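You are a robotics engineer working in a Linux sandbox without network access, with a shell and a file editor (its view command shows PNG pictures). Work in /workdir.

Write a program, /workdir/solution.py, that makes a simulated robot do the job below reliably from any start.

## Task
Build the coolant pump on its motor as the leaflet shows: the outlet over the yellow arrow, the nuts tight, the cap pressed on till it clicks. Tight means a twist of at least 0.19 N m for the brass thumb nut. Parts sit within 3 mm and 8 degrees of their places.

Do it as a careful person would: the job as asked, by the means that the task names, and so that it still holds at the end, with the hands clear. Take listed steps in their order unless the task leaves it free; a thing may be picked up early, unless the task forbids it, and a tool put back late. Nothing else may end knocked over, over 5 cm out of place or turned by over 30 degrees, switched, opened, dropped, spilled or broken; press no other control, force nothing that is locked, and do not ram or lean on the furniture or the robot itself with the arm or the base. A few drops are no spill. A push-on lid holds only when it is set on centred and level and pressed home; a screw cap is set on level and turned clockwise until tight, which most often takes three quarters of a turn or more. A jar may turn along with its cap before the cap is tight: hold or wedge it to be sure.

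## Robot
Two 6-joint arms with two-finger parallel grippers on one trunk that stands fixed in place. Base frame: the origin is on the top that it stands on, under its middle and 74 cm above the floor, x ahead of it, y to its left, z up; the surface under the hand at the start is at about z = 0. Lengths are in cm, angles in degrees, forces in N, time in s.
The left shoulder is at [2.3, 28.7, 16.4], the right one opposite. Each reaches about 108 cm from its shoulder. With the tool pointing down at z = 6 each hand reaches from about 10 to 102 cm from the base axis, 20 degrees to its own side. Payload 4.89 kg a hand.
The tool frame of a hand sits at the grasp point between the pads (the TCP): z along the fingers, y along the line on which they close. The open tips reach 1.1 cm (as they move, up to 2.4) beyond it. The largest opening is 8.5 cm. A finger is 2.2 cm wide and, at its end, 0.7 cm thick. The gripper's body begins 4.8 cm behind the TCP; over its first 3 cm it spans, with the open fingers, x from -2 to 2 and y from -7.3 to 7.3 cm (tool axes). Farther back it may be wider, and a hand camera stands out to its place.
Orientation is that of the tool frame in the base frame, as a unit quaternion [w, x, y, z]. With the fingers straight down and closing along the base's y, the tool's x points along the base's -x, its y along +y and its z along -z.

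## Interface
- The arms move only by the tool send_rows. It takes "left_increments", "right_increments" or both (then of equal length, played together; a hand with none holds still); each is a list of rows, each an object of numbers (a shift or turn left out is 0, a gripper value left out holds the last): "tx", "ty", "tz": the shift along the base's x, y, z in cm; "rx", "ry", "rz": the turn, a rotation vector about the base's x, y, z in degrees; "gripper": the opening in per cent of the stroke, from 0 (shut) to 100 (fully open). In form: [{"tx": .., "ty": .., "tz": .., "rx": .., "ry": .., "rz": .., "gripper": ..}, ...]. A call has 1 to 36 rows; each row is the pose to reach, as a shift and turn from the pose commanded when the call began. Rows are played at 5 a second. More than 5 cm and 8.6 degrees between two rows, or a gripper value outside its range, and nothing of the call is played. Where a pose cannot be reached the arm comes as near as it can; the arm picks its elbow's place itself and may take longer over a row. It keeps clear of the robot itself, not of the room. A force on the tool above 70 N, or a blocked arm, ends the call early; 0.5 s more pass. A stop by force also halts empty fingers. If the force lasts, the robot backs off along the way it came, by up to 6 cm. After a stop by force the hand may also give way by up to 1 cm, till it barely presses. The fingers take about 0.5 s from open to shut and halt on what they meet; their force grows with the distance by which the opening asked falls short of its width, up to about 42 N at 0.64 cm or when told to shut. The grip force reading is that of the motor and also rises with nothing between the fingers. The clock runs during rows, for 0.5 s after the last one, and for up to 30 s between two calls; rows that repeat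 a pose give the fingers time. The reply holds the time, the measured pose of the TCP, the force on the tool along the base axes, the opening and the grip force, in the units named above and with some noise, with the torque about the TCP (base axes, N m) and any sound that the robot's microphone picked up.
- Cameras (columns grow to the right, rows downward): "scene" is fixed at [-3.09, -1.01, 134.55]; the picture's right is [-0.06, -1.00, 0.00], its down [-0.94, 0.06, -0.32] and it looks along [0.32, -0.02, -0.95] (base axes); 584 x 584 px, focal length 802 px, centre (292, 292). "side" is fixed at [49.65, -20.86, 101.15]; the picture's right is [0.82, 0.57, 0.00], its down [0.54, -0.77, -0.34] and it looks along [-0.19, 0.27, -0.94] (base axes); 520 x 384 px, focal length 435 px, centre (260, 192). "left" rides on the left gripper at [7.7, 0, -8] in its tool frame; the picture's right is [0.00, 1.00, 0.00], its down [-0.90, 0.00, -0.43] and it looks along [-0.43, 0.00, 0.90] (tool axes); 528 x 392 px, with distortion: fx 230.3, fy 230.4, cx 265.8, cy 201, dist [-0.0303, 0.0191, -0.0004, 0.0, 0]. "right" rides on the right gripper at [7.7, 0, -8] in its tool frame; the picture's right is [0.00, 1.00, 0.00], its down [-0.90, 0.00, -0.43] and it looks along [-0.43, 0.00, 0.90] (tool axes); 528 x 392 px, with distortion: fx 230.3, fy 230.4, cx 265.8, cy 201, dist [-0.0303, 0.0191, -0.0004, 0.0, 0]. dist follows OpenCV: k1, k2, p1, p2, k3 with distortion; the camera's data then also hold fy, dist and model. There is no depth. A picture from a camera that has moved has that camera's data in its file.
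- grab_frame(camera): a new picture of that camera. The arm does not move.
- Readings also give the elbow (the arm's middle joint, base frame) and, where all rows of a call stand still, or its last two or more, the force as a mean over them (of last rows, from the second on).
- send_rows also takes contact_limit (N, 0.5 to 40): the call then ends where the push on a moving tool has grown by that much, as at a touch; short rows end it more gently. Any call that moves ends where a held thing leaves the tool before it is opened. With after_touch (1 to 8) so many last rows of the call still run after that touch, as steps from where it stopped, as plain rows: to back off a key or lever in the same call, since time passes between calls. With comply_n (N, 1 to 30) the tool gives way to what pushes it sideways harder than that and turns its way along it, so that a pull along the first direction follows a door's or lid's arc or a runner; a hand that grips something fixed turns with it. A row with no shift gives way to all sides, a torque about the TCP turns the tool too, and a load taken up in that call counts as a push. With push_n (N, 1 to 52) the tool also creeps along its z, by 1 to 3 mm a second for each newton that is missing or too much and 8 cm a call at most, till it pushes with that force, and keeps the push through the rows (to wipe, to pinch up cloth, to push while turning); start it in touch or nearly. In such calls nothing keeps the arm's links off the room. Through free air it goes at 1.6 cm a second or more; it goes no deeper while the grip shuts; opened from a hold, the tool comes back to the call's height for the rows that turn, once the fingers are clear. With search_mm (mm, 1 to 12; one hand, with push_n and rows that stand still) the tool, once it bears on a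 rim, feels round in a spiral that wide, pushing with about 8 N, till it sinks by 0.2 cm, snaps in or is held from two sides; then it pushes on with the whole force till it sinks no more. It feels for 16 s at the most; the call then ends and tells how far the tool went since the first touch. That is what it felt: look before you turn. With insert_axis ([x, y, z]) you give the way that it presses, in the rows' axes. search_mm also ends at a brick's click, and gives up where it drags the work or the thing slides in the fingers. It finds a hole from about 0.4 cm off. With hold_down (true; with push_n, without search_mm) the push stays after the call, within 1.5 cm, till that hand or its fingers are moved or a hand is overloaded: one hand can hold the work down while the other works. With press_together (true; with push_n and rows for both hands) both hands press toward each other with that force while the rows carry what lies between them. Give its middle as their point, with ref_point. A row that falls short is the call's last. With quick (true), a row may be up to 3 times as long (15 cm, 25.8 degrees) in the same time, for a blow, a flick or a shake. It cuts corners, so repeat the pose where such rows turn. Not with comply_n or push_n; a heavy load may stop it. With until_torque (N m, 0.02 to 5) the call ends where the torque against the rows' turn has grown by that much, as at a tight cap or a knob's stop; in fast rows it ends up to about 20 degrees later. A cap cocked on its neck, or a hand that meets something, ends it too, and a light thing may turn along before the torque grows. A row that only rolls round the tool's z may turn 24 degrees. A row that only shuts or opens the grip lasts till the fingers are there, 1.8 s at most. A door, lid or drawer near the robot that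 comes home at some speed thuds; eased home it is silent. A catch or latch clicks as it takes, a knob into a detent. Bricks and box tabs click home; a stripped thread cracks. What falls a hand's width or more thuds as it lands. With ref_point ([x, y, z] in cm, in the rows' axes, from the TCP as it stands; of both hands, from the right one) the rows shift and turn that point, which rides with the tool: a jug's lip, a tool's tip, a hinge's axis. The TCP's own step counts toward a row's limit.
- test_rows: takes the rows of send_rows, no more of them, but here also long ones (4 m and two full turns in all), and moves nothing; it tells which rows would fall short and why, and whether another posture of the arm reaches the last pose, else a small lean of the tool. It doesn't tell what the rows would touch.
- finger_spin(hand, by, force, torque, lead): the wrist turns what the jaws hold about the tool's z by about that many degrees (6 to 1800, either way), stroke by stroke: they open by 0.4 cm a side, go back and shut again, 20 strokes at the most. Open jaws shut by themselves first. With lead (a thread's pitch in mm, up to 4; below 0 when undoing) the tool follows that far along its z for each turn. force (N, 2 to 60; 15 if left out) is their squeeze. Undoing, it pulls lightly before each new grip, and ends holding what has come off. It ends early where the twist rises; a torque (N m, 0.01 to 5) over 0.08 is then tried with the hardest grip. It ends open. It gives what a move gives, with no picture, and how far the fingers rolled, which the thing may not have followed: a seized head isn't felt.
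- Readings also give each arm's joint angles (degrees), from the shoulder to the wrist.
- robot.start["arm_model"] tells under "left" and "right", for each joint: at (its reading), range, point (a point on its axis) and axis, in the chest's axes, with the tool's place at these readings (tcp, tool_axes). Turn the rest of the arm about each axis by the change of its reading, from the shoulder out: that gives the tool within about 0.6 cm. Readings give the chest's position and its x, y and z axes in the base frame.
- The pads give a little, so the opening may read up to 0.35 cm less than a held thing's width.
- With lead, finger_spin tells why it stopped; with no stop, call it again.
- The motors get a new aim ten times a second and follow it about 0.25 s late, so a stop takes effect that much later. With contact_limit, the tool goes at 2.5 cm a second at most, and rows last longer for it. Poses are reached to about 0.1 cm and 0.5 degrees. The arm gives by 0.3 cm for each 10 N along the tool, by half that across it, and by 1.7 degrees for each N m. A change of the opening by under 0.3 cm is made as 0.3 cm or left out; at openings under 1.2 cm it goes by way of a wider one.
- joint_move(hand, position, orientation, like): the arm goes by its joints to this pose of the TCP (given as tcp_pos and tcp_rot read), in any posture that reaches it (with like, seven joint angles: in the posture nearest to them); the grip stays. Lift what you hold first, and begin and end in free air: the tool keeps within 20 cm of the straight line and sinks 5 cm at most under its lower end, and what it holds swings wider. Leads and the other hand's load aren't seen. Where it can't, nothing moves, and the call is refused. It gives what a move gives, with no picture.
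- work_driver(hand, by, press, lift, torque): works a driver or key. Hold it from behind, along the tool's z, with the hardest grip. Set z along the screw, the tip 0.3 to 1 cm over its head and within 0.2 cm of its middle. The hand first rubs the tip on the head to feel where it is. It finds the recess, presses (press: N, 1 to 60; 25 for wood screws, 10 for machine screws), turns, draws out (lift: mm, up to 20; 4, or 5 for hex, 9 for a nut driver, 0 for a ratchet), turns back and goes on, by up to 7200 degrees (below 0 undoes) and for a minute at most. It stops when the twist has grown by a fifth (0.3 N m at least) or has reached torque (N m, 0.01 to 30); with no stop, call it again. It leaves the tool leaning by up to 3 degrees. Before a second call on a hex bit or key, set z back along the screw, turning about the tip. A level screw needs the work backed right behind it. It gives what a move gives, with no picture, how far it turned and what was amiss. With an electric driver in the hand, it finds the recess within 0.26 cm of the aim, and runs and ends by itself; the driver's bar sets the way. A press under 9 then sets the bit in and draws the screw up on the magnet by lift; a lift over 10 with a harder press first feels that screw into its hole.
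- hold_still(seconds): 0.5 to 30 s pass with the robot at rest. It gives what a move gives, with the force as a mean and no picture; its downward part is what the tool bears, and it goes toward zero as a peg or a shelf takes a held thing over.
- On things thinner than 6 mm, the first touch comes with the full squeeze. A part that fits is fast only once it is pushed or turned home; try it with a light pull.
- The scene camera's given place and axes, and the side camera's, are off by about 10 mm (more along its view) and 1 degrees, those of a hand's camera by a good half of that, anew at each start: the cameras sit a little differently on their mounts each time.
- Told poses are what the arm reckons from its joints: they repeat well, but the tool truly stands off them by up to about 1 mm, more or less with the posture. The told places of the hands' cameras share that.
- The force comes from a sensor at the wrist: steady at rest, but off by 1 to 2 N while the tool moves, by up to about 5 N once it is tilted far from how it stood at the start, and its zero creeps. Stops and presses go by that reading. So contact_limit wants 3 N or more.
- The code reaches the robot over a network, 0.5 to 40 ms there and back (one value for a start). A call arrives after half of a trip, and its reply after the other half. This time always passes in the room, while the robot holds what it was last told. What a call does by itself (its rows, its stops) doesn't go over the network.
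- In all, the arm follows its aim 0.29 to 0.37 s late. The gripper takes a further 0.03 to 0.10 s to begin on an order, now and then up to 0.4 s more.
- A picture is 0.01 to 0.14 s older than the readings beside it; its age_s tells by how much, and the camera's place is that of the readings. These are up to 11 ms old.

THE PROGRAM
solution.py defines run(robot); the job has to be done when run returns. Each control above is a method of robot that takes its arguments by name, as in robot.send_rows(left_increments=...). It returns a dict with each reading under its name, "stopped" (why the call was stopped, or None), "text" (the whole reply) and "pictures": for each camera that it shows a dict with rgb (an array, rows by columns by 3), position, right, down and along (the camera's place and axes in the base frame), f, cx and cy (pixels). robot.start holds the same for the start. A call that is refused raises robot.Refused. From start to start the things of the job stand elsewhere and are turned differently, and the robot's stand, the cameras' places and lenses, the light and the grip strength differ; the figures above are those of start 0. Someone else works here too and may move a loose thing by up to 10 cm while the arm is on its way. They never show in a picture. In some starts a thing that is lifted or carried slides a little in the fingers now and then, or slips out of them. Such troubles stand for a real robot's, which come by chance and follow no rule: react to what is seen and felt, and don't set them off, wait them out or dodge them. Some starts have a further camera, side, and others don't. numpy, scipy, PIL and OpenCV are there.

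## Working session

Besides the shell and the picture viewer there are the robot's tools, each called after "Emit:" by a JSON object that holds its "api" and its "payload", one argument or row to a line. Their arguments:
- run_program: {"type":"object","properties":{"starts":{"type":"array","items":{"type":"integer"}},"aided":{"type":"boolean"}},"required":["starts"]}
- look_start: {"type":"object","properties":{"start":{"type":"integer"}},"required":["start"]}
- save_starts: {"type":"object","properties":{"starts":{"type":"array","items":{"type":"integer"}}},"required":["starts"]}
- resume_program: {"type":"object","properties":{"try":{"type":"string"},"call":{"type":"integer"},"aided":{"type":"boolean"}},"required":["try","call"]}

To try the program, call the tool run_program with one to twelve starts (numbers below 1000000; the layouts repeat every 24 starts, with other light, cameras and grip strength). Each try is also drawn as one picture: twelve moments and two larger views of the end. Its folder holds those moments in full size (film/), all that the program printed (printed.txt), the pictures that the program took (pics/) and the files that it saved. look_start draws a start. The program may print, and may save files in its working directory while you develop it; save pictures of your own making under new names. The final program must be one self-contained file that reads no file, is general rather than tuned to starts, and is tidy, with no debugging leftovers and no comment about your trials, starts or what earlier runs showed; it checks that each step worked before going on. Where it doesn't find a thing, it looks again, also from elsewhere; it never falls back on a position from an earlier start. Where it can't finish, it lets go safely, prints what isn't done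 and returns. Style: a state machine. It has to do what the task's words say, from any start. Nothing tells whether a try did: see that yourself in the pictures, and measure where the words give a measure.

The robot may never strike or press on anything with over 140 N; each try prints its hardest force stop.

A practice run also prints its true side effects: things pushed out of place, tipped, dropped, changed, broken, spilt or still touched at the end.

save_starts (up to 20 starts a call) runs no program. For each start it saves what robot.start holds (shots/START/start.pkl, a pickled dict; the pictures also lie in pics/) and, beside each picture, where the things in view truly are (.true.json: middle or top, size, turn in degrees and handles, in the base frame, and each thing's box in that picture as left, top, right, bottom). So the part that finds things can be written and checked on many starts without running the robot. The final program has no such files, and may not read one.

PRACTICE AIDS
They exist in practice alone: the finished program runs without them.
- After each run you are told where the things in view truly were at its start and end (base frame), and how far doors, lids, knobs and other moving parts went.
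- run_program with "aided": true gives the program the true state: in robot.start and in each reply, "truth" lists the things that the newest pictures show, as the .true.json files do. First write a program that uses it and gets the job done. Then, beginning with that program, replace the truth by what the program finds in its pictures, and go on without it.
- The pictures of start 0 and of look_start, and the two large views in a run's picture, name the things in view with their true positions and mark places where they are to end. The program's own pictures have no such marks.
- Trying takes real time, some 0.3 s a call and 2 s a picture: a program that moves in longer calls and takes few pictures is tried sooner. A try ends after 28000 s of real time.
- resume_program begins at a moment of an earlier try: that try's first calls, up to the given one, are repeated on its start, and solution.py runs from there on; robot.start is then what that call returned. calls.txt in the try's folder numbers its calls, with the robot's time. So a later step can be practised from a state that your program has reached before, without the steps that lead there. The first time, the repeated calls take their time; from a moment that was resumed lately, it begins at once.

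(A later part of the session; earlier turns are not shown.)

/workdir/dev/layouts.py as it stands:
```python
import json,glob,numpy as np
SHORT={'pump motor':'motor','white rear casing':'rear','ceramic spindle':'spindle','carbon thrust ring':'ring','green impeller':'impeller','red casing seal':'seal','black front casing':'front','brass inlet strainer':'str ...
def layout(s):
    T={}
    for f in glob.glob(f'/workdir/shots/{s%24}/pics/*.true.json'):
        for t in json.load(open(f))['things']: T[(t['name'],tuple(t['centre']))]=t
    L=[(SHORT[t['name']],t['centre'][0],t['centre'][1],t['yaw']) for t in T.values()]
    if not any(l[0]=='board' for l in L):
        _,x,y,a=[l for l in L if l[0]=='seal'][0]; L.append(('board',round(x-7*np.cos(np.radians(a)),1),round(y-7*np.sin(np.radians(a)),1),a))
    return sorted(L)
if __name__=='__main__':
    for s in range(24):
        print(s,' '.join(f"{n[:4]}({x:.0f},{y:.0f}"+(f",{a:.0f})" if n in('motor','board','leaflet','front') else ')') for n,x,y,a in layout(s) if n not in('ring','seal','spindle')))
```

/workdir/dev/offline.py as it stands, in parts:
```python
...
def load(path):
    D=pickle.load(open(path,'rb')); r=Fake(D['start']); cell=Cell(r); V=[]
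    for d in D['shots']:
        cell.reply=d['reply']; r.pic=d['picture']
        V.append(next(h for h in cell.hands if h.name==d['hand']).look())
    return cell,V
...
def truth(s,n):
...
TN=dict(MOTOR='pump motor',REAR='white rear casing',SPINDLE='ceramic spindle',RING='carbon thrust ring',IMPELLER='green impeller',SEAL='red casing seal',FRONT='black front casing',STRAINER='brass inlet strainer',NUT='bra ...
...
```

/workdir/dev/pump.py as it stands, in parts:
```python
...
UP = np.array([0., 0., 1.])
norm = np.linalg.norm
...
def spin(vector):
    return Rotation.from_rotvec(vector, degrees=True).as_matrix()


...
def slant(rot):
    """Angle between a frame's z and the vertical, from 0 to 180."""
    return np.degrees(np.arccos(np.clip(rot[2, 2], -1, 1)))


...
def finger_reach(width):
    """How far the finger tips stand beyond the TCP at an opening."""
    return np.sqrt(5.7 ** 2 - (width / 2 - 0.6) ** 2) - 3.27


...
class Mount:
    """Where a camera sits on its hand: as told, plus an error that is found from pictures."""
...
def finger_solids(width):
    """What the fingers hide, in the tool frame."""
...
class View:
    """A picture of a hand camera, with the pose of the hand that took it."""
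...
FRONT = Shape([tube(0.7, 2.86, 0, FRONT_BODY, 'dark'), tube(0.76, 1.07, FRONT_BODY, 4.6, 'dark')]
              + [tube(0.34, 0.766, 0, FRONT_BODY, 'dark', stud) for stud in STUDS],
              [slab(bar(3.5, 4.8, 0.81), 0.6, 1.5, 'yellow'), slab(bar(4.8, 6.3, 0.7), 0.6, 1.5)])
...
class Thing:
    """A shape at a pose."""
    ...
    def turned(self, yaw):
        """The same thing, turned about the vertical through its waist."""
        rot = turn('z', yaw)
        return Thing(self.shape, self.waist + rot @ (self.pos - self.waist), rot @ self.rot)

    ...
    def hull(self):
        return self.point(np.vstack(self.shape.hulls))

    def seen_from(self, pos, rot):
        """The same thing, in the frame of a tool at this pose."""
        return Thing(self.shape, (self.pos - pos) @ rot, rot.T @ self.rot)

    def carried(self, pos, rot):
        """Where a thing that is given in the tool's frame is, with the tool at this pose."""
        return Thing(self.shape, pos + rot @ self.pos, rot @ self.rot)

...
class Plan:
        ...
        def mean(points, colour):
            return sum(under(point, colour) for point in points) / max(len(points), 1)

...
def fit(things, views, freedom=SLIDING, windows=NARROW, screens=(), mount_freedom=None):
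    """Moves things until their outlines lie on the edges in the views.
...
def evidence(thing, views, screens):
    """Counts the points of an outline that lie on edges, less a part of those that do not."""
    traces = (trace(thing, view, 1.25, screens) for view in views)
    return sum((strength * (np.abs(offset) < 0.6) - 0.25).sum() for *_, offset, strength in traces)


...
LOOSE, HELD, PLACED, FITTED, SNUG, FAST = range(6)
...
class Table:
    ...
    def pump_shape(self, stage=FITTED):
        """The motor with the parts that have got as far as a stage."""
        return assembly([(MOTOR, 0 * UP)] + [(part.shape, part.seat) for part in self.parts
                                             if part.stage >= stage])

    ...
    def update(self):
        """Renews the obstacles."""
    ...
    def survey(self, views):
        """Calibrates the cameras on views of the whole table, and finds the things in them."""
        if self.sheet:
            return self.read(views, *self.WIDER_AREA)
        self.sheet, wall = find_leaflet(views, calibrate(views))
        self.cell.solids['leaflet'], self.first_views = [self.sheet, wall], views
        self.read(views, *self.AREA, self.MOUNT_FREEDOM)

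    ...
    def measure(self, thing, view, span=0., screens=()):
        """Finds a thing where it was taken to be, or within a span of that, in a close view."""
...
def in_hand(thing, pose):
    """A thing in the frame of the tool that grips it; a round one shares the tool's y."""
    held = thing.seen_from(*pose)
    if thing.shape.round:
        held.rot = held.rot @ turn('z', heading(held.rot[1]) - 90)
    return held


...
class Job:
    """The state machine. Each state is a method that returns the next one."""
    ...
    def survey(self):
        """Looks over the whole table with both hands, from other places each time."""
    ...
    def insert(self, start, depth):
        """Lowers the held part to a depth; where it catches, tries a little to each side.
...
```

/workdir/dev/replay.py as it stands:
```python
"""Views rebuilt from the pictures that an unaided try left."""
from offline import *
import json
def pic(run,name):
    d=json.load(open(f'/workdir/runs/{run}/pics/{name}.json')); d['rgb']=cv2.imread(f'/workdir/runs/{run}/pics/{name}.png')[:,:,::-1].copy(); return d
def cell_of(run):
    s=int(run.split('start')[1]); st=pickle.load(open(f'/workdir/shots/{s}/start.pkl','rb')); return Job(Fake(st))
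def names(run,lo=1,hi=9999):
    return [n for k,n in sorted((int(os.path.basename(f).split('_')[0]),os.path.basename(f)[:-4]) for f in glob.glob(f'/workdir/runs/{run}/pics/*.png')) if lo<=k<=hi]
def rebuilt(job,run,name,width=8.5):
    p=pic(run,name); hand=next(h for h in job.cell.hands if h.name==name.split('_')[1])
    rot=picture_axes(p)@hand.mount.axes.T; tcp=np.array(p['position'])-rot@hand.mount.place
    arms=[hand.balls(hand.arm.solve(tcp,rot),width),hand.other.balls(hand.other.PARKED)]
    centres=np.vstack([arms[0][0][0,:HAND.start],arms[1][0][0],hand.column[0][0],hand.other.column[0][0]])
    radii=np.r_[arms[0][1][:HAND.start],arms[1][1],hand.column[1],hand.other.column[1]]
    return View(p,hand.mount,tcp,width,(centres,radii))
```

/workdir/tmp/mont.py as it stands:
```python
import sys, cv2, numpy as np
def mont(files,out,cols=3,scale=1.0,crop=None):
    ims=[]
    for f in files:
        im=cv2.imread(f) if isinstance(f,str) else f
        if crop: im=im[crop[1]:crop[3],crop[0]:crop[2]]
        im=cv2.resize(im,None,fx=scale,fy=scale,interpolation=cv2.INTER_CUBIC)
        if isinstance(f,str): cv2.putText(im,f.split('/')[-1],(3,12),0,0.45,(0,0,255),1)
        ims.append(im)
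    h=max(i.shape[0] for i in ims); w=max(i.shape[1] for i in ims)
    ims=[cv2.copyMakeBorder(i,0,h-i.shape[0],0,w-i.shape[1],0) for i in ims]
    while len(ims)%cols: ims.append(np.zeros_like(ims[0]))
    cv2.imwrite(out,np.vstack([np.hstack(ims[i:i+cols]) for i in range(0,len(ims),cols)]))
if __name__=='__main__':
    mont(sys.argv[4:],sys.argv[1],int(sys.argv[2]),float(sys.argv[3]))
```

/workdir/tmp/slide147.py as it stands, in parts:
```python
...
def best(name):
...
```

```bash
cd /workdir; cat > dev/loads.py <<'EOF'
"""In-hand sightings of the logged tries: (run, part name, held at the start of place, views)."""
from offline import *
import pump as P, devrun, re
def view_of(path):
    d=pickle.load(open(path,'rb')); v=P.View.__new__(P.View); truth=d.pop('truth'); m=P.Mount.__new__(P.Mount); vars(m).update(d.pop('mount'))
    vars(v).update(d); v.mount=m
    v.smooth=cv2.GaussianBlur(v.rgb.astype(np.float32),(0,0),0.55); v.logs=np.log(v.smooth+4); v.fingers=P.finger_solids(v.width); v.truth=truth
    return v
def places(run):
    base=f'/workdir/runs/{run}'; state=None; out=[]
    for l in open(base+'/log.txt'):
        w=l.split()
        if len(w)>3 and w[2]=='STATE':
            prev=state; state=w[3]
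            if state=='place': out.append([int(w[0]),' '.join(w[4:-3]),[],prev=='pick'])
        elif state=='place' and len(w)>3 and w[2]=='look': out[-1][2].append(int(w[0]))
    for n,name,looks,first in out:
        try: job=devrun.Un(open(f'{base}/ck/{n:04d}_place.pkl','rb')).load()
        except Exception as e: print(run,n,e); continue
        yield name,job['held'],[(k,f'{base}/views/{k:04d}.pkl') for k in looks],job,first
def true_of(v,shape,near):
    n=devrun.TN[devrun.SN[id(shape)]]; T=v.truth['things'] if isinstance(v.truth,dict) else v.truth
    c=[t for t in T or [] if t['name']==n]
    return min(c,key=lambda t:norm(np.array(t['centre'])-near)) if c else None
EOF
cat > tmp/sl2.py <<'EOF'
import sys; sys.path.insert(0,'/workdir/dev')
from loads import *
for run,nm in [('034_start52','thumb nut 2'),('036_start81','impeller'),('036_start81','thumb nut 3'),('029_start16','thumb nut 2'),('029_start16','front casing')]:
    for name,held,looks,job,first in places(run):
        if name!=nm: continue
        print(run,name,'held',held.pos,held.middle)
        for k,p in looks:
            v=view_of(p); t=true_of(v,held.shape,v.tcp)
            print('  ',k,(np.array(t['centre'])-v.tcp)@v.rot,'foot',(np.array(t['foot_top_z'])-v.tcp[2]),'tilt',t['tilt'],'w',v.width, 'slant',round(slant(v.rot),1))
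print(t)
EOF
python3 tmp/sl2.py
```

```text
034_start52 thumb nut 2 held [-0.06 -0.    3.01] [-0.06 -0.    2.26]
   386 [0.08 0.08 2.21] foot [-3.01 -1.51] tilt 0 w 2.43 slant 179.8
034_start52 thumb nut 2 held [-0.    0.01  3.02] [-0.    0.    2.27]
   432 [-0.02 -0.03  2.14] foot [-3.14 -1.24] tilt 9 w 2.43 slant 179.6
   435 [0.03 0.05 2.22] foot [-3.22 -1.32] tilt 8 w 2.43 slant 179.3
   438 [ 0.05 -0.02  2.23] foot [-3.13 -1.33] tilt 8 w 2.43 slant 179.3
036_start81 impeller held [-0.34  0.    3.77] [-0.03  0.    2.3 ]
   171 [ 0.02 -0.02  2.26] foot [-3.81 -0.71] tilt 0 w 4.11 slant 168.1
   175 [-0.35  0.09  2.3 ] foot [-4.12 -0.62] tilt 5 w 4.03 slant 167.8
   178 [-0.32  0.08  2.39] foot [-4.1 -0.6] tilt 5 w 4.03 slant 167.8
036_start81 thumb nut 3 held [ 0.02 -0.    3.04] [ 0.01 -0.    2.29]
   390 [0.07 0.08 2.31] foot [-3.01 -1.51] tilt 0 w 2.41 slant 179.9
   393 [0.01 0.   2.55] foot [-3.25 -1.75] tilt 0 w 2.41 slant 179.6
   396 [0.03 0.05 2.55] foot [-3.25 -1.75] tilt 0 w 2.41 slant 179.6
029_start16 thumb nut 2 held [-0.09  0.    3.03] [-0.09  0.    2.28]
   330 [-0.07 -0.02  2.31] foot [-3.01 -1.51] tilt 0 w 2.44 slant 179.9
   334 [-0.1  -0.08  2.43] foot [-3.23 -1.73] tilt 0 w 2.4 slant 179.7
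   337 [-0.06 -0.01  2.44] foot [-3.24 -1.74] tilt 0 w 2.4 slant 179.7
029_start16 front casing held [0.02 0.   5.21] [ 0.01 -0.    2.91]
   249 [-1.09  0.71  2.89] foot [-5.19 -0.59] tilt 0 w 2.16 slant 179.8
   252 [-1.08  0.56  2.95] foot [-5.56 -0.46] tilt 2 w 2.12 slant 179.6
   255 [-1.03  0.57  2.97] foot [-5.35 -0.55] tilt 1 w 2.12 slant 178.7
{'name': 'black front casing', 'centre': [26.2, -7.7, 20.8], 'size': [10.6, 8.4, 4.6], 'yaw': 36.0, 'tilt': 1, 'foot_top_z': [18.4, 23.2]}
```

```bash
cd /workdir; nproc; free -g | head -2; cat > tmp/sl3.py <<'EOF'
"""Collects every in-hand sighting with its baseline fit."""
import os; os.environ['OMP_NUM_THREADS']='1'; os.environ['OPENBLAS_NUM_THREADS']='1'
import sys; sys.path.insert(0,'/workdir/dev')
from loads import *
from multiprocessing import Pool
cv2.setNumThreads(1)
def base(held,v):
    thing=held.carried(v.tcp,v.rot)
    trials=[thing.turned(y) for y in ((0,) if thing.shape.round else range(-16,17,4))]
    q=[fit([t],[v],Job.SLIPPING)[0] for t in trials]; k=int(np.argmax(q))
    return q[k],trials[k].seen_from(v.tcp,v.rot)
def one(run):
    out=[]
    for name,held,looks,job,first in places(run):
        if not first or held is None: continue
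        for i,(k,p) in enumerate(looks[:3]):
            v=view_of(p)
            if v.width<0.3: break
            q,h=base(held,v); t=true_of(v,held.shape,v.tcp) if v.truth else None
            out.append(dict(run=run,name=name,i=i,k=k,path=p,shape=devrun.SN[id(held.shape)],prior=(held.pos,held.rot),post=(h.pos,h.rot),q=q,true=t))
            held=h
    return out
if __name__=='__main__':
    runs=[d.split('/')[-2] for d in sorted(glob.glob('/workdir/runs/*/views')) if 29<=int(d.split('/')[-2][:3])]
    t=time.time()
    with Pool(os.cpu_count()) as p: R=sum(p.map(one,runs,1),[])
    pickle.dump(R,open('/workdir/tmp/sightings.pkl','wb')); print(len(R),time.time()-t)
EOF
python3 tmp/sl3.py 2>&1 | tail
```

```text
2
               total        used        free      shared  buff/cache   available
Mem:               3           0           3           0           0           3
1859 51.89520192146301
```

```bash
cd /workdir; cat > tmp/sl4.py <<'EOF'
import os; os.environ['OMP_NUM_THREADS']='1'; os.environ['OPENBLAS_NUM_THREADS']='1'
import sys; sys.path.insert(0,'/workdir/dev')
from loads import *
from multiprocessing import Pool
cv2.setNumThreads(1)
R=pickle.load(open('/workdir/tmp/sightings.pkl','rb'))
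FREE=np.array([.15,.15,.15,3,3,2])
def slid(thing,v,dz,th,dx=0):
    pivot=v.tcp+(finger_reach(v.width)-0.5)*v.rot[:,2]; r=spin(th*v.rot[:,1])
    return Thing(thing.shape,pivot+r@(thing.pos-pivot)-dz*UP+dx*v.rot[:,0],r@thing.rot)
def both(thing,v):
    trials=[thing.turned(y) for y in ((0,) if thing.shape.round else range(-16,17,4))]
    q=[fit([t],[v],Job.SLIPPING)[0] for t in trials]; k=int(np.argmax(q)); kept=trials[k]
    c=[]
    for dz in (0,.25,.5,.75):
        for th in (-7,0,7):
            t=slid(thing,v,dz,th); s=fit([t],[v],FREE)[0]; c.append((dz,th,s,evidence(t,[v],()),t.pos,t.rot))
    return (q[k],evidence(kept,[v],()),kept.pos,kept.rot),c
def one(a):
    i,r=a; rng=np.random.default_rng(i); v=view_of(r['path']); S=devrun.SH[r['shape']]
    prior=Thing(S,*r['prior']).carried(v.tcp,v.rot); post=Thing(S,*r['post']).carried(v.tcp,v.rot)
    out=dict(i=i,true=(post.pos,post.rot),rot=v.rot,plain=both(prior,v))
    dz=rng.uniform(0.1,0.7 if S.height>3 else 0.35); th=rng.normal()*4; dx=rng.normal()*0.08
    out['syn']=(dz,th,dx); out['slid']=both(slid(post,v,-dz,-th,-dx),v)
    return out
if __name__=='__main__':
    t=time.time()
    with Pool(2) as p: O=p.map(one,list(enumerate(R)),20)
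    pickle.dump(O,open('/workdir/tmp/sl4.pkl','wb')); print(time.time()-t)
EOF
timeout 570 python3 tmp/sl4.py
```

```text
476.84121346473694
```

```bash
cd /workdir; cat > tmp/sl5.py <<'EOF'
import sys; sys.path.insert(0,'/workdir/dev')
from loads import *
import collections
R=pickle.load(open('/workdir/tmp/sightings.pkl','rb')); O=pickle.load(open('/workdir/tmp/sl4.pkl','rb'))
def err(p,r,t): 
    return np.hypot(*(p-t[0])[:2]),abs((p-t[0])[2]),np.degrees(norm(r[:,2]-t[1][:,2]))
def choose(res,a,b):
    kept,c=res; best=max(c,key=lambda x:x[3])
    return (True,best[4],best[5]) if best[3]>a*max(kept[1],0)+b else (False,kept[2],kept[3])
for a,b in [(9e9,9e9),(1.0,0),(1.15,3),(1.25,4),(1.3,8),(1.5,5)]:
    print('rule',a,b)
    for shape in dict.fromkeys(r['shape'] for r in R):
        S=[o for o in O if R[o['i']]['shape']==shape]
        P_=[choose(o['plain'],a,b) for o in S]; E=np.array([err(p,r,o['true']) for (_,p,r),o in zip(P_,S)])
        Q=[choose(o['slid'],a,b) for o in S]; F=np.array([err(p,r,o['true']) for (_,p,r),o in zip(Q,S)])
        print(f'  {shape:9s} n{len(S)} plain: taken {sum(p[0] for p in P_):3d} xy>.1 {(E[:,0]>.1).sum():3d} z>.15 {(E[:,1]>.15).sum():3d} tilt>3 {(E[:,2]>3).sum():3d} | slid: taken {np.mean([q[0] for q in Q]):.2f} xy med {np.median(F[:,0]):.2f} >.15 {np.mean(F[:,0]>.15):.2f} z med {np.median(F[:,1]):.2f} tilt med {np.median(F[:,2]):.1f}')
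EOF
python3 tmp/sl5.py
```

```text
rule 9000000000.0 9000000000.0
  REAR      n162 plain: taken   0 xy>.1   0 z>.15   0 tilt>3   0 | slid: taken 0.00 xy med 0.18 >.15 0.62 z med 0.42 tilt med 2.4
  SPINDLE   n161 plain: taken   0 xy>.1   0 z>.15   0 tilt>3   0 | slid: taken 0.00 xy med 0.20 >.15 0.61 z med 0.45 tilt med 2.5
  RING      n314 plain: taken   0 xy>.1   0 z>.15   0 tilt>3   0 | slid: taken 0.00 xy med 0.12 >.15 0.35 z med 0.23 tilt med 2.6
  IMPELLER  n158 plain: taken   0 xy>.1   0 z>.15   0 tilt>3   0 | slid: taken 0.00 xy med 0.17 >.15 0.59 z med 0.22 tilt med 2.7
  SEAL      n156 plain: taken   0 xy>.1   0 z>.15   0 tilt>3   0 | slid: taken 0.00 xy med 0.09 >.15 0.17 z med 0.22 tilt med 2.3
  FRONT     n160 plain: taken   0 xy>.1   0 z>.15   0 tilt>3   0 | slid: taken 0.00 xy med 0.08 >.15 0.28 z med 0.41 tilt med 1.5
  NUT       n462 plain: taken   0 xy>.1   0 z>.15   0 tilt>3   0 | slid: taken 0.00 xy med 0.14 >.15 0.47 z med 0.22 tilt med 2.4
  STRAINER  n142 plain: taken   0 xy>.1   0 z>.15   0 tilt>3   0 | slid: taken 0.00 xy med 0.16 >.15 0.51 z med 0.23 tilt med 2.9
  CAP       n144 plain: taken   0 xy>.1   0 z>.15   0 tilt>3   0 | slid: taken 0.00 xy med 0.12 >.15 0.28 z med 0.23 tilt med 2.5
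rule 1.0 0
  REAR      n162 plain: taken 117 xy>.1  11 z>.15   0 tilt>3   2 | slid: taken 1.00 xy med 0.04 >.15 0.07 z med 0.04 tilt med 0.3
  SPINDLE   n161 plain: taken 145 xy>.1  78 z>.15 114 tilt>3  65 | slid: taken 0.99 xy med 0.11 >.15 0.35 z med 0.16 tilt med 0.9
  RING      n314 plain: taken 253 xy>.1  54 z>.15  83 tilt>3 174 | slid: taken 0.95 xy med 0.08 >.15 0.18 z med 0.13 tilt med 3.2
  IMPELLER  n158 plain: taken 127 xy>.1  12 z>.15   8 tilt>3   2 | slid: taken 0.99 xy med 0.03 >.15 0.03 z med 0.04 tilt med 0.3
  SEAL      n156 plain: taken 133 xy>.1   1 z>.15   5 tilt>3   6 | slid: taken 1.00 xy med 0.02 >.15 0.00 z med 0.04 tilt med 0.5
  FRONT     n160 plain: taken 152 xy>.1   0 z>.15   5 tilt>3   0 | slid: taken 0.99 xy med 0.01 >.15 0.00 z med 0.05 tilt med 0.4
  NUT       n462 plain: taken 367 xy>.1  72 z>.15   5 tilt>3  18 | slid: taken 0.99 xy med 0.05 >.15 0.03 z med 0.05 tilt med 0.7
  STRAINER  n142 plain: taken 138 xy>.1  59 z>.15  82 tilt>3   6 | slid: taken 1.00 xy med 0.07 >.15 0.09 z med 0.12 tilt med 0.8
  CAP       n144 plain: taken 130 xy>.1  26 z>.15   9 tilt>3  55 | slid: taken 1.00 xy med 0.06 >.15 0.08 z med 0.05 tilt med 2.9
rule 1.15 3
  REAR      n162 plain: taken  18 xy>.1   5 z>.15   0 tilt>3   0 | slid: taken 1.00 xy med 0.04 >.15 0.07 z med 0.04 tilt med 0.3
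  SPINDLE   n161 plain: taken  27 xy>.1  20 z>.15  23 tilt>3  17 | slid: taken 0.72 xy med 0.12 >.15 0.38 z med 0.21 tilt med 0.9
  RING      n314 plain: taken  99 xy>.1  24 z>.15  42 tilt>3  88 | slid: taken 0.66 xy med 0.10 >.15 0.27 z med 0.16 tilt med 2.8
  IMPELLER  n158 plain: taken  10 xy>.1   6 z>.15   6 tilt>3   1 | slid: taken 0.96 xy med 0.03 >.15 0.04 z med 0.04 tilt med 0.3
  SEAL      n156 plain: taken   8 xy>.1   0 z>.15   2 tilt>3   3 | slid: taken 0.83 xy med 0.03 >.15 0.00 z med 0.05 tilt med 0.5
  FRONT     n160 plain: taken  27 xy>.1   0 z>.15   5 tilt>3   0 | slid: taken 0.91 xy med 0.01 >.15 0.00 z med 0.06 tilt med 0.4
  NUT       n462 plain: taken  21 xy>.1  13 z>.15   4 tilt>3  11 | slid: taken 0.77 xy med 0.06 >.15 0.10 z med 0.07 tilt med 0.7
  STRAINER  n142 plain: taken  44 xy>.1  27 z>.15  37 tilt>3   4 | slid: taken 0.96 xy med 0.07 >.15 0.11 z med 0.12 tilt med 0.9
  CAP       n144 plain: taken  20 xy>.1   9 z>.15   4 tilt>3  12 | slid: taken 0.89 xy med 0.06 >.15 0.11 z med 0.05 tilt med 3.0
rule 1.25 4
  REAR      n162 plain: taken  10 xy>.1   4 z>.15   0 tilt>3   0 | slid: taken 0.99 xy med 0.05 >.15 0.08 z med 0.04 tilt med 0.3
  SPINDLE   n161 plain: taken   5 xy>.1   3 z>.15   3 tilt>3   3 | slid: taken 0.54 xy med 0.13 >.15 0.42 z med 0.25 tilt med 1.3
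  RING      n314 plain: taken  59 xy>.1  14 z>.15  25 tilt>3  51 | slid: taken 0.55 xy med 0.11 >.15 0.29 z med 0.18 tilt med 2.7
  IMPELLER  n158 plain: taken   7 xy>.1   5 z>.15   6 tilt>3   1 | slid: taken 0.89 xy med 0.04 >.15 0.06 z med 0.04 tilt med 0.3
  SEAL      n156 plain: taken   3 xy>.1   0 z>.15   2 tilt>3   3 | slid: taken 0.72 xy med 0.03 >.15 0.00 z med 0.05 tilt med 0.6
  FRONT     n160 plain: taken  13 xy>.1   0 z>.15   4 tilt>3   0 | slid: taken 0.88 xy med 0.01 >.15 0.00 z med 0.06 tilt med 0.4
  NUT       n462 plain: taken  13 xy>.1  10 z>.15   1 tilt>3  10 | slid: taken 0.68 xy med 0.07 >.15 0.15 z med 0.08 tilt med 0.8
  STRAINER  n142 plain: taken  14 xy>.1   9 z>.15  13 tilt>3   4 | slid: taken 0.86 xy med 0.07 >.15 0.16 z med 0.14 tilt med 0.9
  CAP       n144 plain: taken  12 xy>.1   6 z>.15   4 tilt>3   6 | slid: taken 0.81 xy med 0.07 >.15 0.13 z med 0.06 tilt med 2.5
rule 1.3 8
  REAR      n162 plain: taken   4 xy>.1   3 z>.15   0 tilt>3   0 | slid: taken 0.98 xy med 0.05 >.15 0.09 z med 0.04 tilt med 0.3
  SPINDLE   n161 plain: taken   0 xy>.1   0 z>.15   0 tilt>3   0 | slid: taken 0.21 xy med 0.15 >.15 0.50 z med 0.30 tilt med 1.9
  RING      n314 plain: taken  10 xy>.1   2 z>.15   8 tilt>3   9 | slid: taken 0.22 xy med 0.11 >.15 0.34 z med 0.21 tilt med 2.5
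  IMPELLER  n158 plain: taken   5 xy>.1   3 z>.15   4 tilt>3   0 | slid: taken 0.82 xy med 0.04 >.15 0.09 z med 0.05 tilt med 0.4
  SEAL      n156 plain: taken   2 xy>.1   0 z>.15   2 tilt>3   2 | slid: taken 0.50 xy med 0.04 >.15 0.03 z med 0.10 tilt med 0.9
  FRONT     n160 plain: taken   7 xy>.1   0 z>.15   4 tilt>3   0 | slid: taken 0.86 xy med 0.01 >.15 0.00 z med 0.06 tilt med 0.4
  NUT       n462 plain: taken   2 xy>.1   2 z>.15   1 tilt>3   2 | slid: taken 0.47 xy med 0.09 >.15 0.27 z med 0.12 tilt med 0.9
  STRAINER  n142 plain: taken   3 xy>.1   3 z>.15   3 tilt>3   3 | slid: taken 0.75 xy med 0.08 >.15 0.20 z med 0.14 tilt med 1.0
  CAP       n144 plain: taken   7 xy>.1   5 z>.15   4 tilt>3   5 | slid: taken 0.67 xy med 0.07 >.15 0.12 z med 0.09 tilt med 2.6
rule 1.5 5
  REAR      n162 plain: taken   2 xy>.1   2 z>.15   0 tilt>3   0 | slid: taken 0.97 xy med 0.05 >.15 0.09 z med 0.04 tilt med 0.3
  SPINDLE   n161 plain: taken   0 xy>.1   0 z>.15   0 tilt>3   0 | slid: taken 0.32 xy med 0.16 >.15 0.51 z med 0.29 tilt med 1.9
  RING      n314 plain: taken  26 xy>.1   7 z>.15  11 tilt>3  23 | slid: taken 0.39 xy med 0.11 >.15 0.31 z med 0.19 tilt med 2.6
  IMPELLER  n158 plain: taken   3 xy>.1   2 z>.15   3 tilt>3   0 | slid: taken 0.80 xy med 0.05 >.15 0.11 z med 0.05 tilt med 0.4
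  SEAL      n156 plain: taken   2 xy>.1   0 z>.15   2 tilt>3   2 | slid: taken 0.35 xy med 0.05 >.15 0.08 z med 0.14 tilt med 1.4
  FRONT     n160 plain: taken   4 xy>.1   0 z>.15   4 tilt>3   0 | slid: taken 0.81 xy med 0.02 >.15 0.00 z med 0.06 tilt med 0.4
  NUT       n462 plain: taken   2 xy>.1   2 z>.15   1 tilt>3   2 | slid: taken 0.43 xy med 0.10 >.15 0.30 z med 0.13 tilt med 1.0
  STRAINER  n142 plain: taken   3 xy>.1   3 z>.15   3 tilt>3   3 | slid: taken 0.68 xy med 0.09 >.15 0.26 z med 0.14 tilt med 1.0
  CAP       n144 plain: taken   5 xy>.1   4 z>.15   4 tilt>3   3 | slid: taken 0.66 xy med 0.07 >.15 0.13 z med 0.09 tilt med 2.4
```

```bash
cd /workdir; cat > tmp/sl6.py <<'EOF'
import sys; sys.path.insert(0,'/workdir/dev')
from loads import *
R=pickle.load(open('/workdir/tmp/sightings.pkl','rb')); O=pickle.load(open('/workdir/tmp/sl4.pkl','rb'))
for o in O:
    kept,c=o['plain']; best=max(c,key=lambda x:x[3]); r=R[o['i']]
    if best[3]>1.3*max(kept[1],0)+8:
        t=r['true']; S=devrun.SH[r['shape']]; a=Thing(S,kept[2],kept[3]); b=Thing(S,best[4],best[5])
        tr=f"true tilt {t['tilt']} err old {(a.middle-t['centre']).round(2)} new {(b.middle-t['centre']).round(2)}" if t else ''
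        if t and r['shape']=='FRONT': tr=f"true tilt {t['tilt']} dz old {a.hull()[:,2].min()-t['foot_top_z'][0]:.2f} new {b.hull()[:,2].min()-t['foot_top_z'][0]:.2f}"
        print(r['run'],r['shape'],r['i'],r['k'],f'q {kept[0]:.2f}->{best[2]:.2f} e {kept[1]:.0f}->{best[3]:.0f} d',((b.pos-a.pos)@o['rot']).round(2),f'tilt {a.tilt:.0f}->{b.tilt:.0f}',tr)
EOF
python3 tmp/sl6.py
```

```text
029_start4 IMPELLER 0 163 q 0.34->0.54 e 14->45 d [-0.14 -0.02  0.19] tilt 1->1 true tilt 1 err old [ 0.13 -0.07  0.26] new [ 0.03 -0.06  0.07]
029_start4 IMPELLER 1 166 q 0.37->0.53 e 17->39 d [-0.16 -0.02  0.2 ] tilt 0->1 true tilt 1 err old [0.1  0.02 0.23] new [-0.01 -0.06  0.03]
029_start4 IMPELLER 2 169 q 0.41->0.51 e 23->38 d [-0.15 -0.02  0.17] tilt 0->1 true tilt 1 err old [0.1  0.04 0.19] new [ 0.01 -0.03  0.02]
034_start48 RING 2 176 q 0.44->0.67 e 8->18 d [-0.07 -0.01  0.18] tilt 0->7 true tilt 0 err old [-0.1  -0.03 -0.02] new [-0.19  0.02 -0.2 ]
034_start49 RING 2 178 q 0.29->0.55 e 4->13 d [-0.07 -0.02  0.2 ] tilt 0->7 true tilt 0 err old [-0.08  0.02 -0.03] new [-0.18  0.05 -0.24]
034_start52 NUT 1 435 q 0.34->0.57 e 5->20 d [-0.22 -0.01  0.18] tilt 0->6 true tilt 8 err old [ 0.02 -0.03 -0.05] new [ 0.15  0.02 -0.24]
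034_start52 NUT 2 438 q 0.36->0.55 e 4->18 d [-0.23  0.06  0.1 ] tilt 0->6 true tilt 8 err old [-0.04 -0.01 -0.04] new [ 0.08  0.09 -0.14]
034_start53 REAR 1 77 q 0.34->0.41 e 29->59 d [ 0.18 -0.02 -0.09] tilt 0->2 true tilt 2 err old [-0.07  0.07 -0.04] new [ 0.02 -0.    0.05]
035_start57 RING 2 149 q 0.31->0.51 e 0->11 d [-0.02  0.06  0.17] tilt 0->9 true tilt 0 err old [-0.08 -0.01 -0.03] new [-0.13  0.03 -0.21]
035_start62 FRONT 0 239 q 0.33->0.56 e 25->92 d [ 0.03  0.   -0.23] tilt 2->0 true tilt 0 dz old -0.16 new 0.18
035_start62 FRONT 1 242 q 0.36->0.57 e 32->93 d [-0.    0.01 -0.2 ] tilt 0->1 true tilt 2 dz old 0.16 new 0.28
035_start62 FRONT 2 245 q 0.38->0.57 e 34->94 d [-0.    0.02 -0.17] tilt 0->2 true tilt 2 dz old 0.18 new 0.26
035_start63 CAP 0 733 q 0.55->0.81 e 19->36 d [-0.09  0.01  0.16] tilt 0->0 true tilt 0 err old [ 0.11  0.   -0.07] new [ 0.02 -0.   -0.23]
036_start81 IMPELLER 2 178 q 0.22->0.32 e -2->9 d [-0.01  0.07 -0.2 ] tilt 0->3 true tilt 5 err old [-0.18  0.28  0.14] new [-0.15  0.29  0.32]
036_start86 RING 1 120 q 0.41->0.71 e 5->19 d [-0.14 -0.    0.24] tilt 0->2 true tilt 0 err old [ 0.09  0.04 -0.04] new [ 0.17  0.16 -0.28]
036_start86 FRONT 1 238 q 0.55->0.65 e 81->114 d [ 0.02  0.01 -0.12] tilt 0->1 true tilt 1 dz old 0.13 new 0.22
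036_start93 CAP 0 669 q 0.61->0.81 e 21->37 d [-0.   -0.    0.12] tilt 0->7 true tilt 0 err old [-0.    0.12 -0.03] new [-0.11  0.12 -0.16]
036_start95 REAR 1 77 q 0.28->0.32 e 12->27 d [ 0.12 -0.04 -0.11] tilt 1->1 true tilt 1 err old [ 0.02  0.04 -0.02] new [ 0.07 -0.05  0.06]
037_start75 REAR 1 106 q 0.36->0.42 e 39->61 d [ 0.13  0.02 -0.1 ] tilt 0->1 true tilt 2 err old [0.08 0.09 0.03] new [0.01 0.02 0.13]
037_start75 RING 0 175 q 0.30->0.52 e 2->11 d [0.03 0.01 0.45] tilt 0->5 true tilt 0 err old [ 0.07  0.03 -0.  ] new [ 0.07  0.03 -0.45]
037_start76 RING 0 186 q 0.30->0.56 e 4->13 d [ 0.03  0.02 -0.  ] tilt 0->8 true tilt 0 err old [ 0.01 -0.1  -0.  ] new [ 0.02 -0.09 -0.  ]
037_start77 CAP 0 706 q 0.57->0.79 e 21->40 d [-0.15 -0.01  0.15] tilt 0->4 true tilt 0 err old [ 0.08 -0.   -0.06] new [-0.   -0.02 -0.21]
037_start92 REAR 1 80 q 0.38->0.45 e 49->73 d [ 0.07  0.01 -0.07] tilt 0->1 true tilt 1 err old [-0.13 -0.   -0.03] new [-0.07  0.01  0.04]
037_start92 RING 0 124 q 0.20->0.46 e -2->9 d [ 0.05 -0.05 -0.01] tilt 0->6 true tilt 0 err old [ 0.05 -0.01 -0.04] new [ 0.02 -0.05 -0.03]
037_start92 RING 1 183 q 0.30->0.60 e 2->15 d [-0.09 -0.04  0.18] tilt 0->6 true tilt 0 err old [ 0.04  0.1  -0.02] new [ 0.16  0.1  -0.2 ]
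037_start92 FRONT 0 228 q 0.48->0.57 e 68->97 d [ 0.02  0.02 -0.09] tilt 1->1 true tilt 0 dz old 0.00 new 0.10
037_start92 FRONT 0 295 q 0.43->0.55 e 55->94 d [ 0.01  0.02 -0.15] tilt 1->1 true tilt 0 dz old -0.04 new 0.13
037_start92 CAP 0 791 q 0.48->0.68 e 16->30 d [ 0.09  0.03 -0.11] tilt 1->2 true tilt 0 err old [-0.09  0.17 -0.03] new [-0.01  0.09  0.03]
041_start16 RING 0 148 q 0.52->0.82 e 12->26 d [-0.2  -0.    0.23] tilt 0->7 true tilt 0 err old [-0.04  0.13  0.02] new [-0.02  0.19 -0.28]
041_start16 RING 1 152 q 0.50->0.83 e 10->26 d [-0.31 -0.01  0.37] tilt 0->7 true tilt 0 err old [0.08 0.04 0.02] new [ 0.18  0.07 -0.45]
041_start6 IMPELLER 1 242 q 0.55->0.68 e 49->73 d [ 0.03  0.04 -0.05] tilt 1->2 true tilt 0 err old [-0.09  0.05  0.05] new [-0.1   0.04  0.1 ]
041_start6 STRAINER 0 690 q 0.52->0.82 e 16->41 d [-0.11 -0.02  0.5 ] tilt 0->6 true tilt 0 err old [ 0.05  0.06 -0.04] new [ 0.04 -0.04 -0.51]
041_start6 STRAINER 1 693 q 0.47->0.91 e 18->51 d [-0.38 -0.03  0.11] tilt 1->6 true tilt 4 err old [0.11 0.02 0.01] new [ 0.19  0.11 -0.31]
041_start6 STRAINER 2 696 q 0.49->0.92 e 20->48 d [-0.02 -0.02  0.33] tilt 1->6 true tilt 4 err old [ 0.06 -0.03 -0.02] new [ 0.03 -0.1  -0.31]
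041_start6 CAP 0 717 q 0.90->0.82 e 19->33 d [-0.1  -0.02 -0.07] tilt 0->5 true tilt 0 err old [ 0.07  0.01 -0.01] new [ 0.13  0.03 -0.02]
041_start6 CAP 1 720 q 0.57->0.79 e 9->39 d [-0.36 -0.09  0.23] tilt 1->7 true tilt 1 err old [ 0.06  0.05 -0.06] new [ 0.15  0.05 -0.47]
041_start6 CAP 2 723 q 0.62->0.65 e 10->31 d [-0.6  -0.1   0.48] tilt 0->6 true tilt 0 err old [ 0.01  0.04 -0.05] new [ 0.13  0.08 -0.79]
041_start7 SEAL 1 295 q 0.28->0.35 e 3->12 d [-0.12  0.04  0.12] tilt 0->7 true tilt 1 err old [-0.47  0.05 -0.05] new [-0.43  0.08 -0.21]
041_start7 SEAL 2 298 q 0.32->0.37 e 7->19 d [-0.24 -0.    0.66] tilt 0->8 true tilt 1 err old [-0.39  0.12 -0.14] new [-0.41  0.12 -0.84]
041_start7 FRONT 1 332 q 0.41->0.48 e 53->79 d [ 0.04  0.02 -0.08] tilt 0->0 true tilt 0 dz old -0.02 new 0.09
```

```bash
cd /workdir; cat > tmp/sl7.py <<'EOF'
import sys; sys.path.insert(0,'/workdir/dev')
from replay import *
run='047_start147'; job=cell_of(run); T=job.table
T.survey([rebuilt(job,run,n) for n in names(run,1,50)])
print([h.mount.error for h in job.cell.hands])
pump=T.pump
for p in T.parts[:1]: p.stage=FITTED
pump.shape=T.pump_shape()
V=[rebuilt(job,run,n,5) for n in ['272_left','277_left','281_left','285_left','289_left']]
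print([T.measure(pump,v,4) for v in V]); print(fit([pump],V,mount_freedom=np.array([0.1,0.1,0.15,0.15,0.15,0.15])),[h.mount.error for h in job.cell.hands])
front=[p for p in T.parts if p.shape is FRONT][0]
print(T.measure(front.thing,rebuilt(job,run,'428_left',3.55),2.5)); v=rebuilt(job,run,'431_left',3.55); print(T.measure(front.thing,v))
held=in_hand(front.thing,(v.tcp,v.rot)); print(held.pos)
out=[]
for n in ['437_left','441_left','445_left','579_left']:
    out.append(rebuilt(job,run,n,2.15))
pickle.dump(((held.pos,held.rot),out),open('/workdir/tmp/v147.pkl','wb'))
EOF
python3 tmp/sl7.py
cat > tmp/sl8.py <<'EOF'
import sys; sys.path.insert(0,'/workdir/dev')
from loads import *
FREE=np.array([.15,.15,.15,3,3,2])
def slid(thing,v,dz,th,dx=0):
    pivot=v.tcp+(finger_reach(v.width)-0.5)*v.rot[:,2]; r=spin(th*v.rot[:,1])
    return Thing(thing.shape,pivot+r@(thing.pos-pivot)-dz*UP+dx*v.rot[:,0],r@thing.rot)
def go(held,v,t=None):
    thing=held.carried(v.tcp,v.rot)
    trials=[thing.turned(y) for y in ((0,) if thing.shape.round else range(-16,17,4))]
    q=[fit([t_],[v],Job.SLIPPING)[0] for t_ in trials]; k=int(np.argmax(q)); kept=trials[k]; e0=evidence(kept,[v],())
    c=[]
    for dx,dz,th in itertools.product((-.3,0,.3),(0,.3,.6),(-6,0,6)):
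        x=slid(thing,v,dz,th,dx); s=fit([x],[v],FREE)[0]; c.append((evidence(x,[v],()),s,(dx,dz,th),x))
    c.sort(key=lambda a:-a[0]); print(f' kept q{q[k]:.2f} e{e0:.0f}',kept.seen_from(v.tcp,v.rot).pos,f'tilt {kept.tilt:.1f}')
    for e,s,a,x in c[:4]: print(f'    e{e:.0f} q{s:.2f}',a,x.seen_from(v.tcp,v.rot).pos,f'tilt {x.tilt:.1f}',np.degrees(x.seen_from(v.tcp,v.rot).rot[:2,2]), x.middle-t['centre'] if t else '')
    return (c[0][3] if c[0][0]>1.3*max(e0,0)+8 else kept).seen_from(v.tcp,v.rot)
h,V=pickle.load(open('/workdir/tmp/v147.pkl','rb')); held=Thing(FRONT,*h)
for v in V: held=go(held,v)
for name,held,looks,job,first in places('036_start81'):
    if name=='impeller':
        for k,p in looks: v=view_of(p); held=go(held,v,true_of(v,held.shape,v.tcp))
EOF
python3 tmp/sl8.py
```

```text
[array([ 1.228,  0.294, -1.128,  0.19 ,  0.326,  0.101]), array([ 0.312, -0.342, -0.395,  0.403, -0.158, -0.027])]
[True, True, True, True, True]
[np.float64(0.4535096135399131)] [array([ 1.241,  0.316, -1.055,  0.2  ,  0.328,  0.094]), array([ 0.312, -0.342, -0.395,  0.403, -0.158, -0.027])]
True
True
[-0.073  0.01   5.227]
 kept q0.63 e106 [0.05 0.02 5.22] tilt 0.0
    e110 q0.65 (0.3, 0, 6) [0.07 0.02 5.19] tilt 0.1 [0.1 0.2] 
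    e109 q0.65 (0, 0, 6) [0.06 0.02 5.19] tilt 0.1 [0.19 0.17] 
    e109 q0.64 (0, 0, 0) [0.05 0.02 5.19] tilt 0.2 [0.38 0.15] 
    e109 q0.65 (0, 0.3, 0) [0.05 0.02 5.21] tilt 0.1 [0.27 0.1 ] 
 kept q0.31 e17 [0.25 0.05 5.22] tilt 1.3
    e81 q0.53 (0.3, 0.3, 6) [0.44 0.03 5.89] tilt 7.8 [-7.49  0.15] 
    e78 q0.52 (0, 0.6, 6) [0.43 0.04 5.91] tilt 7.8 [-7.42 -0.02] 
    e77 q0.52 (0, 0.6, 0) [0.4  0.04 5.91] tilt 7.2 [-6.79 -0.07] 
    e57 q0.43 (0.3, 0.6, 6) [0.47 0.04 5.87] tilt 5.6 [-5.3   0.49] 
 kept q0.55 e86 [0.43 0.03 5.9 ] tilt 6.5
    e80 q0.53 (0, 0, -6) [0.4  0.03 5.92] tilt 6.1 [-6.84 -0.05] 
    e78 q0.51 (0, 0.3, -6) [0.37 0.04 5.94] tilt 5.5 [-6.3  -0.07] 
    e77 q0.52 (0, 0, 0) [0.43 0.04 5.92] tilt 6.8 [-7.55 -0.05] 
    e76 q0.51 (-0.3, 0.3, 0) [0.41 0.04 5.95] tilt 6.7 [-7.42 -0.2 ] 
 kept q0.51 e74 [0.36 0.03 5.92] tilt 3.6
    e92 q0.58 (-0.3, 0.3, 0) [0.29 0.04 6.03] tilt 3.3 [-4.52 -0.25] 
    e92 q0.57 (0.3, 0, -6) [0.28 0.04 6.  ] tilt 2.9 [-4.18 -0.16] 
    e91 q0.57 (0, 0, -6) [0.27 0.04 6.  ] tilt 2.8 [-4.02 -0.18] 
    e91 q0.57 (-0.3, 0.6, -6) [0.25 0.05 6.05] tilt 2.9 [-4.09 -0.43] 
 kept q0.68 e56 [-0.32 -0.01  3.78] tilt 0.3
    e61 q0.71 (0, 0.3, 0) [-0.43  0.    3.88] tilt 1.3 [13.16  0.01] [ 0.04  0.07 -0.18]
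    e60 q0.71 (0, 0, -6) [-0.45 -0.    3.87] tilt 1.8 [13.61  0.07] [ 0.04  0.07 -0.17]
    e60 q0.71 (0, 0, 0) [-0.39  0.    3.84] tilt 1.0 [12.82  0.03] [ 0.02  0.05 -0.13]
    e59 q0.70 (0, 0.3, -6) [-0.48  0.01  3.9 ] tilt 2.1 [13.87 -0.01] [ 0.06  0.09 -0.21]
 kept q0.18 e-14 [-0.32 -0.07  3.78] tilt 0.1
    e47 q0.59 (-0.3, 0, 0) [-0.56 -0.    3.86] tilt 4.1 [ 8.05 -0.24] [-0.1   0.02 -0.08]
    e45 q0.58 (-0.3, 0, 6) [-0.5  -0.    3.83] tilt 4.8 [ 7.36 -0.21] [-0.1   0.04 -0.03]
    e45 q0.58 (-0.3, 0.3, 6) [-0.55  0.    3.88] tilt 4.5 [ 7.73 -0.29] [-0.09  0.01 -0.09]
    e39 q0.57 (-0.3, 0, -6) [-0.65  0.01  3.92] tilt 2.7 [ 9.49 -0.39] [-0.09 -0.03 -0.15]
 kept q0.55 e41 [-0.55 -0.    3.87] tilt 4.3
    e41 q0.55 (0, 0, 0) [-0.54  0.    3.86] tilt 4.4 [ 7.76 -0.34] [-0.09 -0.02  0.01]
    e41 q0.55 (0, 0, 6) [-0.47  0.    3.82] tilt 5.3 [ 6.89 -0.38] [-0.09  0.01  0.06]
    e36 q0.51 (0, 0.3, 0) [-0.61  0.    3.92] tilt 3.9 [ 8.29 -0.31] [-0.08 -0.06 -0.06]
    e36 q0.51 (-0.3, 0.3, 6) [-0.59 -0.    3.92] tilt 4.5 [7.69 0.09] [-0.08 -0.06 -0.06]
```

```bash
cd /workdir; diff -r src tmp/src_044 && echo "src = 044"; grep -n "def sight_load" -B2 -A12 src/g_job.py; grep -n "SLIPPING" src/*.py; sed -n 1800,1890p solution.py; cat dev/ed.py
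```

```text
src = 044
300-        hand.rise(5, step=1.5)
301-
302:    def sight_load(self, view):
303-        """Measures how the part lies in the fingers, where it may have slid or turned."""
304-        if abs(self.hand.width - self.part.width) > 0.3:
305-            raise Setback(f'the {self.part.name} is not in the fingers')
306-        thing = self.held.carried(view.tcp, view.rot)
307-        trials = [thing.turned(yaw) for yaw in ((0,) if thing.shape.round else range(-16, 17, 4))]
308-        thing = max(trials, key=lambda trial: fit([trial], [view], self.SLIPPING)[0])
309-        self.held = thing.seen_from(view.tcp, view.rot)
310-
311-    def place(self):
312-        part, hand, pump = self.part, self.hand, self.table.pump
313-        self.sight_load(hand.look())
314-        load, hand.load = hand.load, hand.load[:0]
src/g_job.py:36:    SLIPPING = np.array([0.2, 0.2, 0.02, 1, 1, 2])      # how far a held part may be off
src/g_job.py:308:        thing = max(trials, key=lambda trial: fit([trial], [view], self.SLIPPING)[0])
        holds = [(part.width, thing.waist + shift * thing.rot[:, 2], yaw) for yaw in yaws
                 for shift in ((0, 1.7, -1.7) if part.shape is SPINDLE else (0,))]
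        if abs(thing.tilt - 90) < 25:
            holds.append((height, thing.middle, yaws[0] + 90))
        for (width, point, yaw), pitch, flip in itertools.product(
                holds, (45, 35, 22, 0, -22, -45), (0, 180)):
            rot = pointing(yaw, pitch) @ turn('z', flip)
            pos = point - (finger_reach(width) - 0.2 - 0.07 * width) * rot[:, 2]
            if pitch:
                lack = over_floor(pos, rot, width, floor)[0][2] - pos[2]
                pos = pos + np.clip(lack / rot[2, 0], -0.85, 0.85) * rot[:, 0]
            yield width, over_floor(pos, rot, width, floor)

    def setting(self, thing, width, pose):
        """The least tilt at which a part so gripped can be put on the table.

        With it comes the pose of the tool that puts the part over the origin.
        """
        body = hand_balls(width)
        body = body[body[:, 3] > TIP_BALL]
        for tilt in (0, 90, -90):
            rest = resting(thing.shape, tilt)
            pos, rot = over_floor(*in_hand(thing, pose).tool_for(rest.pos, rest.rot), width, 0)
            clear = (pos[2] + body[:, :3] @ rot[2] - body[:, 3]).min() > 0.2
            if abs(tilt) < thing.tilt - 20 and slant(rot) > 120 and clear:
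                return abs(tilt), (pos, rot)
        foot = at_height(thing.middle, thing.hull()[:, 2].min())
        return thing.tilt, over_floor(pose[0] - foot, pose[1], width, 0)

    def free_spots(self, near):
        """Places on the table, the freest and nearest first."""
        spots = corners(range(16, 53, 3), range(-33, 34, 3), (0,))
        solids = POST + [solid for group in self.cell.solids.values() for solid in group]
        room = np.min([solid.distance(spots + 0.2 * UP) for solid in solids], 0)
        return spots[np.argsort(norm(spots - near, axis=1) / 8 - np.minimum(room, 10))]

    def set_out(self):
        """Moves a fallen or hemmed-in part into the open, turned toward upright if it can be."""
        part, thing = self.part, self.part.thing

        def worth(option):
            merit, _, width, pose = option
            tilt, (_, rot) = self.setting(thing, width, pose)
            return (merit - tilt / 8 - max(160 - slant(rot), 0) / 10 + pose[1][2, 0] / 2
                    - 2 * (width != part.width))

        grips = self.grips if thing.tilt < 20 else self.fallen_grips
        options = self.rate_grips(part, grips(part))
        if not options:
            self.table.dismiss(part)
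            raise Setback(f'no hand can take the {part.name}')
        _, hand, width, pose = max(options, key=worth)
        self.take(hand, width, *pose)
        return self.set_down

    def set_down(self):
        """Puts the held part on a free spot of the table, to be gripped anew."""
        hand, width = self.hand, self.hand.width
        tilt, (pos, rot) = self.setting(self.held.carried(*self.source), width, self.source)
        load, hand.load = hand.load, hand.load[:0]

        def room(pos, rot):
            """Clearance for putting the part down, and for the grip that will stand it up."""
            poses, down = [(pos, rot), (pos + 6 * UP, rot)], self.held.carried(pos, rot)
            if 20 < tilt < 173:
                poses.append((down.middle + 2 * UP, pointing(heading(-down.rot[:, 2]), 45)))
            return min(0.6, self.room(hand, poses, width + 1.4, ('finger tips',)))

        pose = max(((spot + turn('z', yaw) @ pos, turn('z', yaw) @ rot)
                    for spot in self.free_spots(self.source[0])[self.setbacks:][:60:4]
                    for yaw in range(0, 360, 30)),
                   key=lambda pose: room(*pose))
        hand.load = load
        return self.put_down(*pose)

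    def put_down(self, pos, rot):
        hand = self.hand
        hand.travel(at_height(pos, max(10.5, pos[2] + 4.5)), rot)
        hand.line(pos + 1.5 * UP, step=2)
        hand.lower(pos[2] - 0.1, 4)
        self.part.thing = self.held.carried(*hand.pose)
        self.release(LOOSE)
        self.table.update()
        return self.choose

    # ------------------------------------------------------------ nuts

    def nut_grip(self, nut, rot):
        return self.table.pump.point(at_height(nut.seat, 17.15)) - self.KNURL * rot[:, 2], rot

    def turning_room(self, hand, nut, other, turns=2, pitch=0, flip=0):
def sub(p,a,b,c=1):
    p='/workdir/'+p; s=open(p).read(); assert s.count(a)>=1,(p,a); open(p,'w').write(s.replace(a,b) if c==0 else s.replace(a,b,c))
def cut(p,a,b,new):
    """Replaces the text from a up to (not including) b."""
    p='/workdir/'+p; s=open(p).read(); i=s.index(a); j=s.index(b,i+1) if b else len(s); open(p,'w').write(s[:i]+new+s[j:])
```

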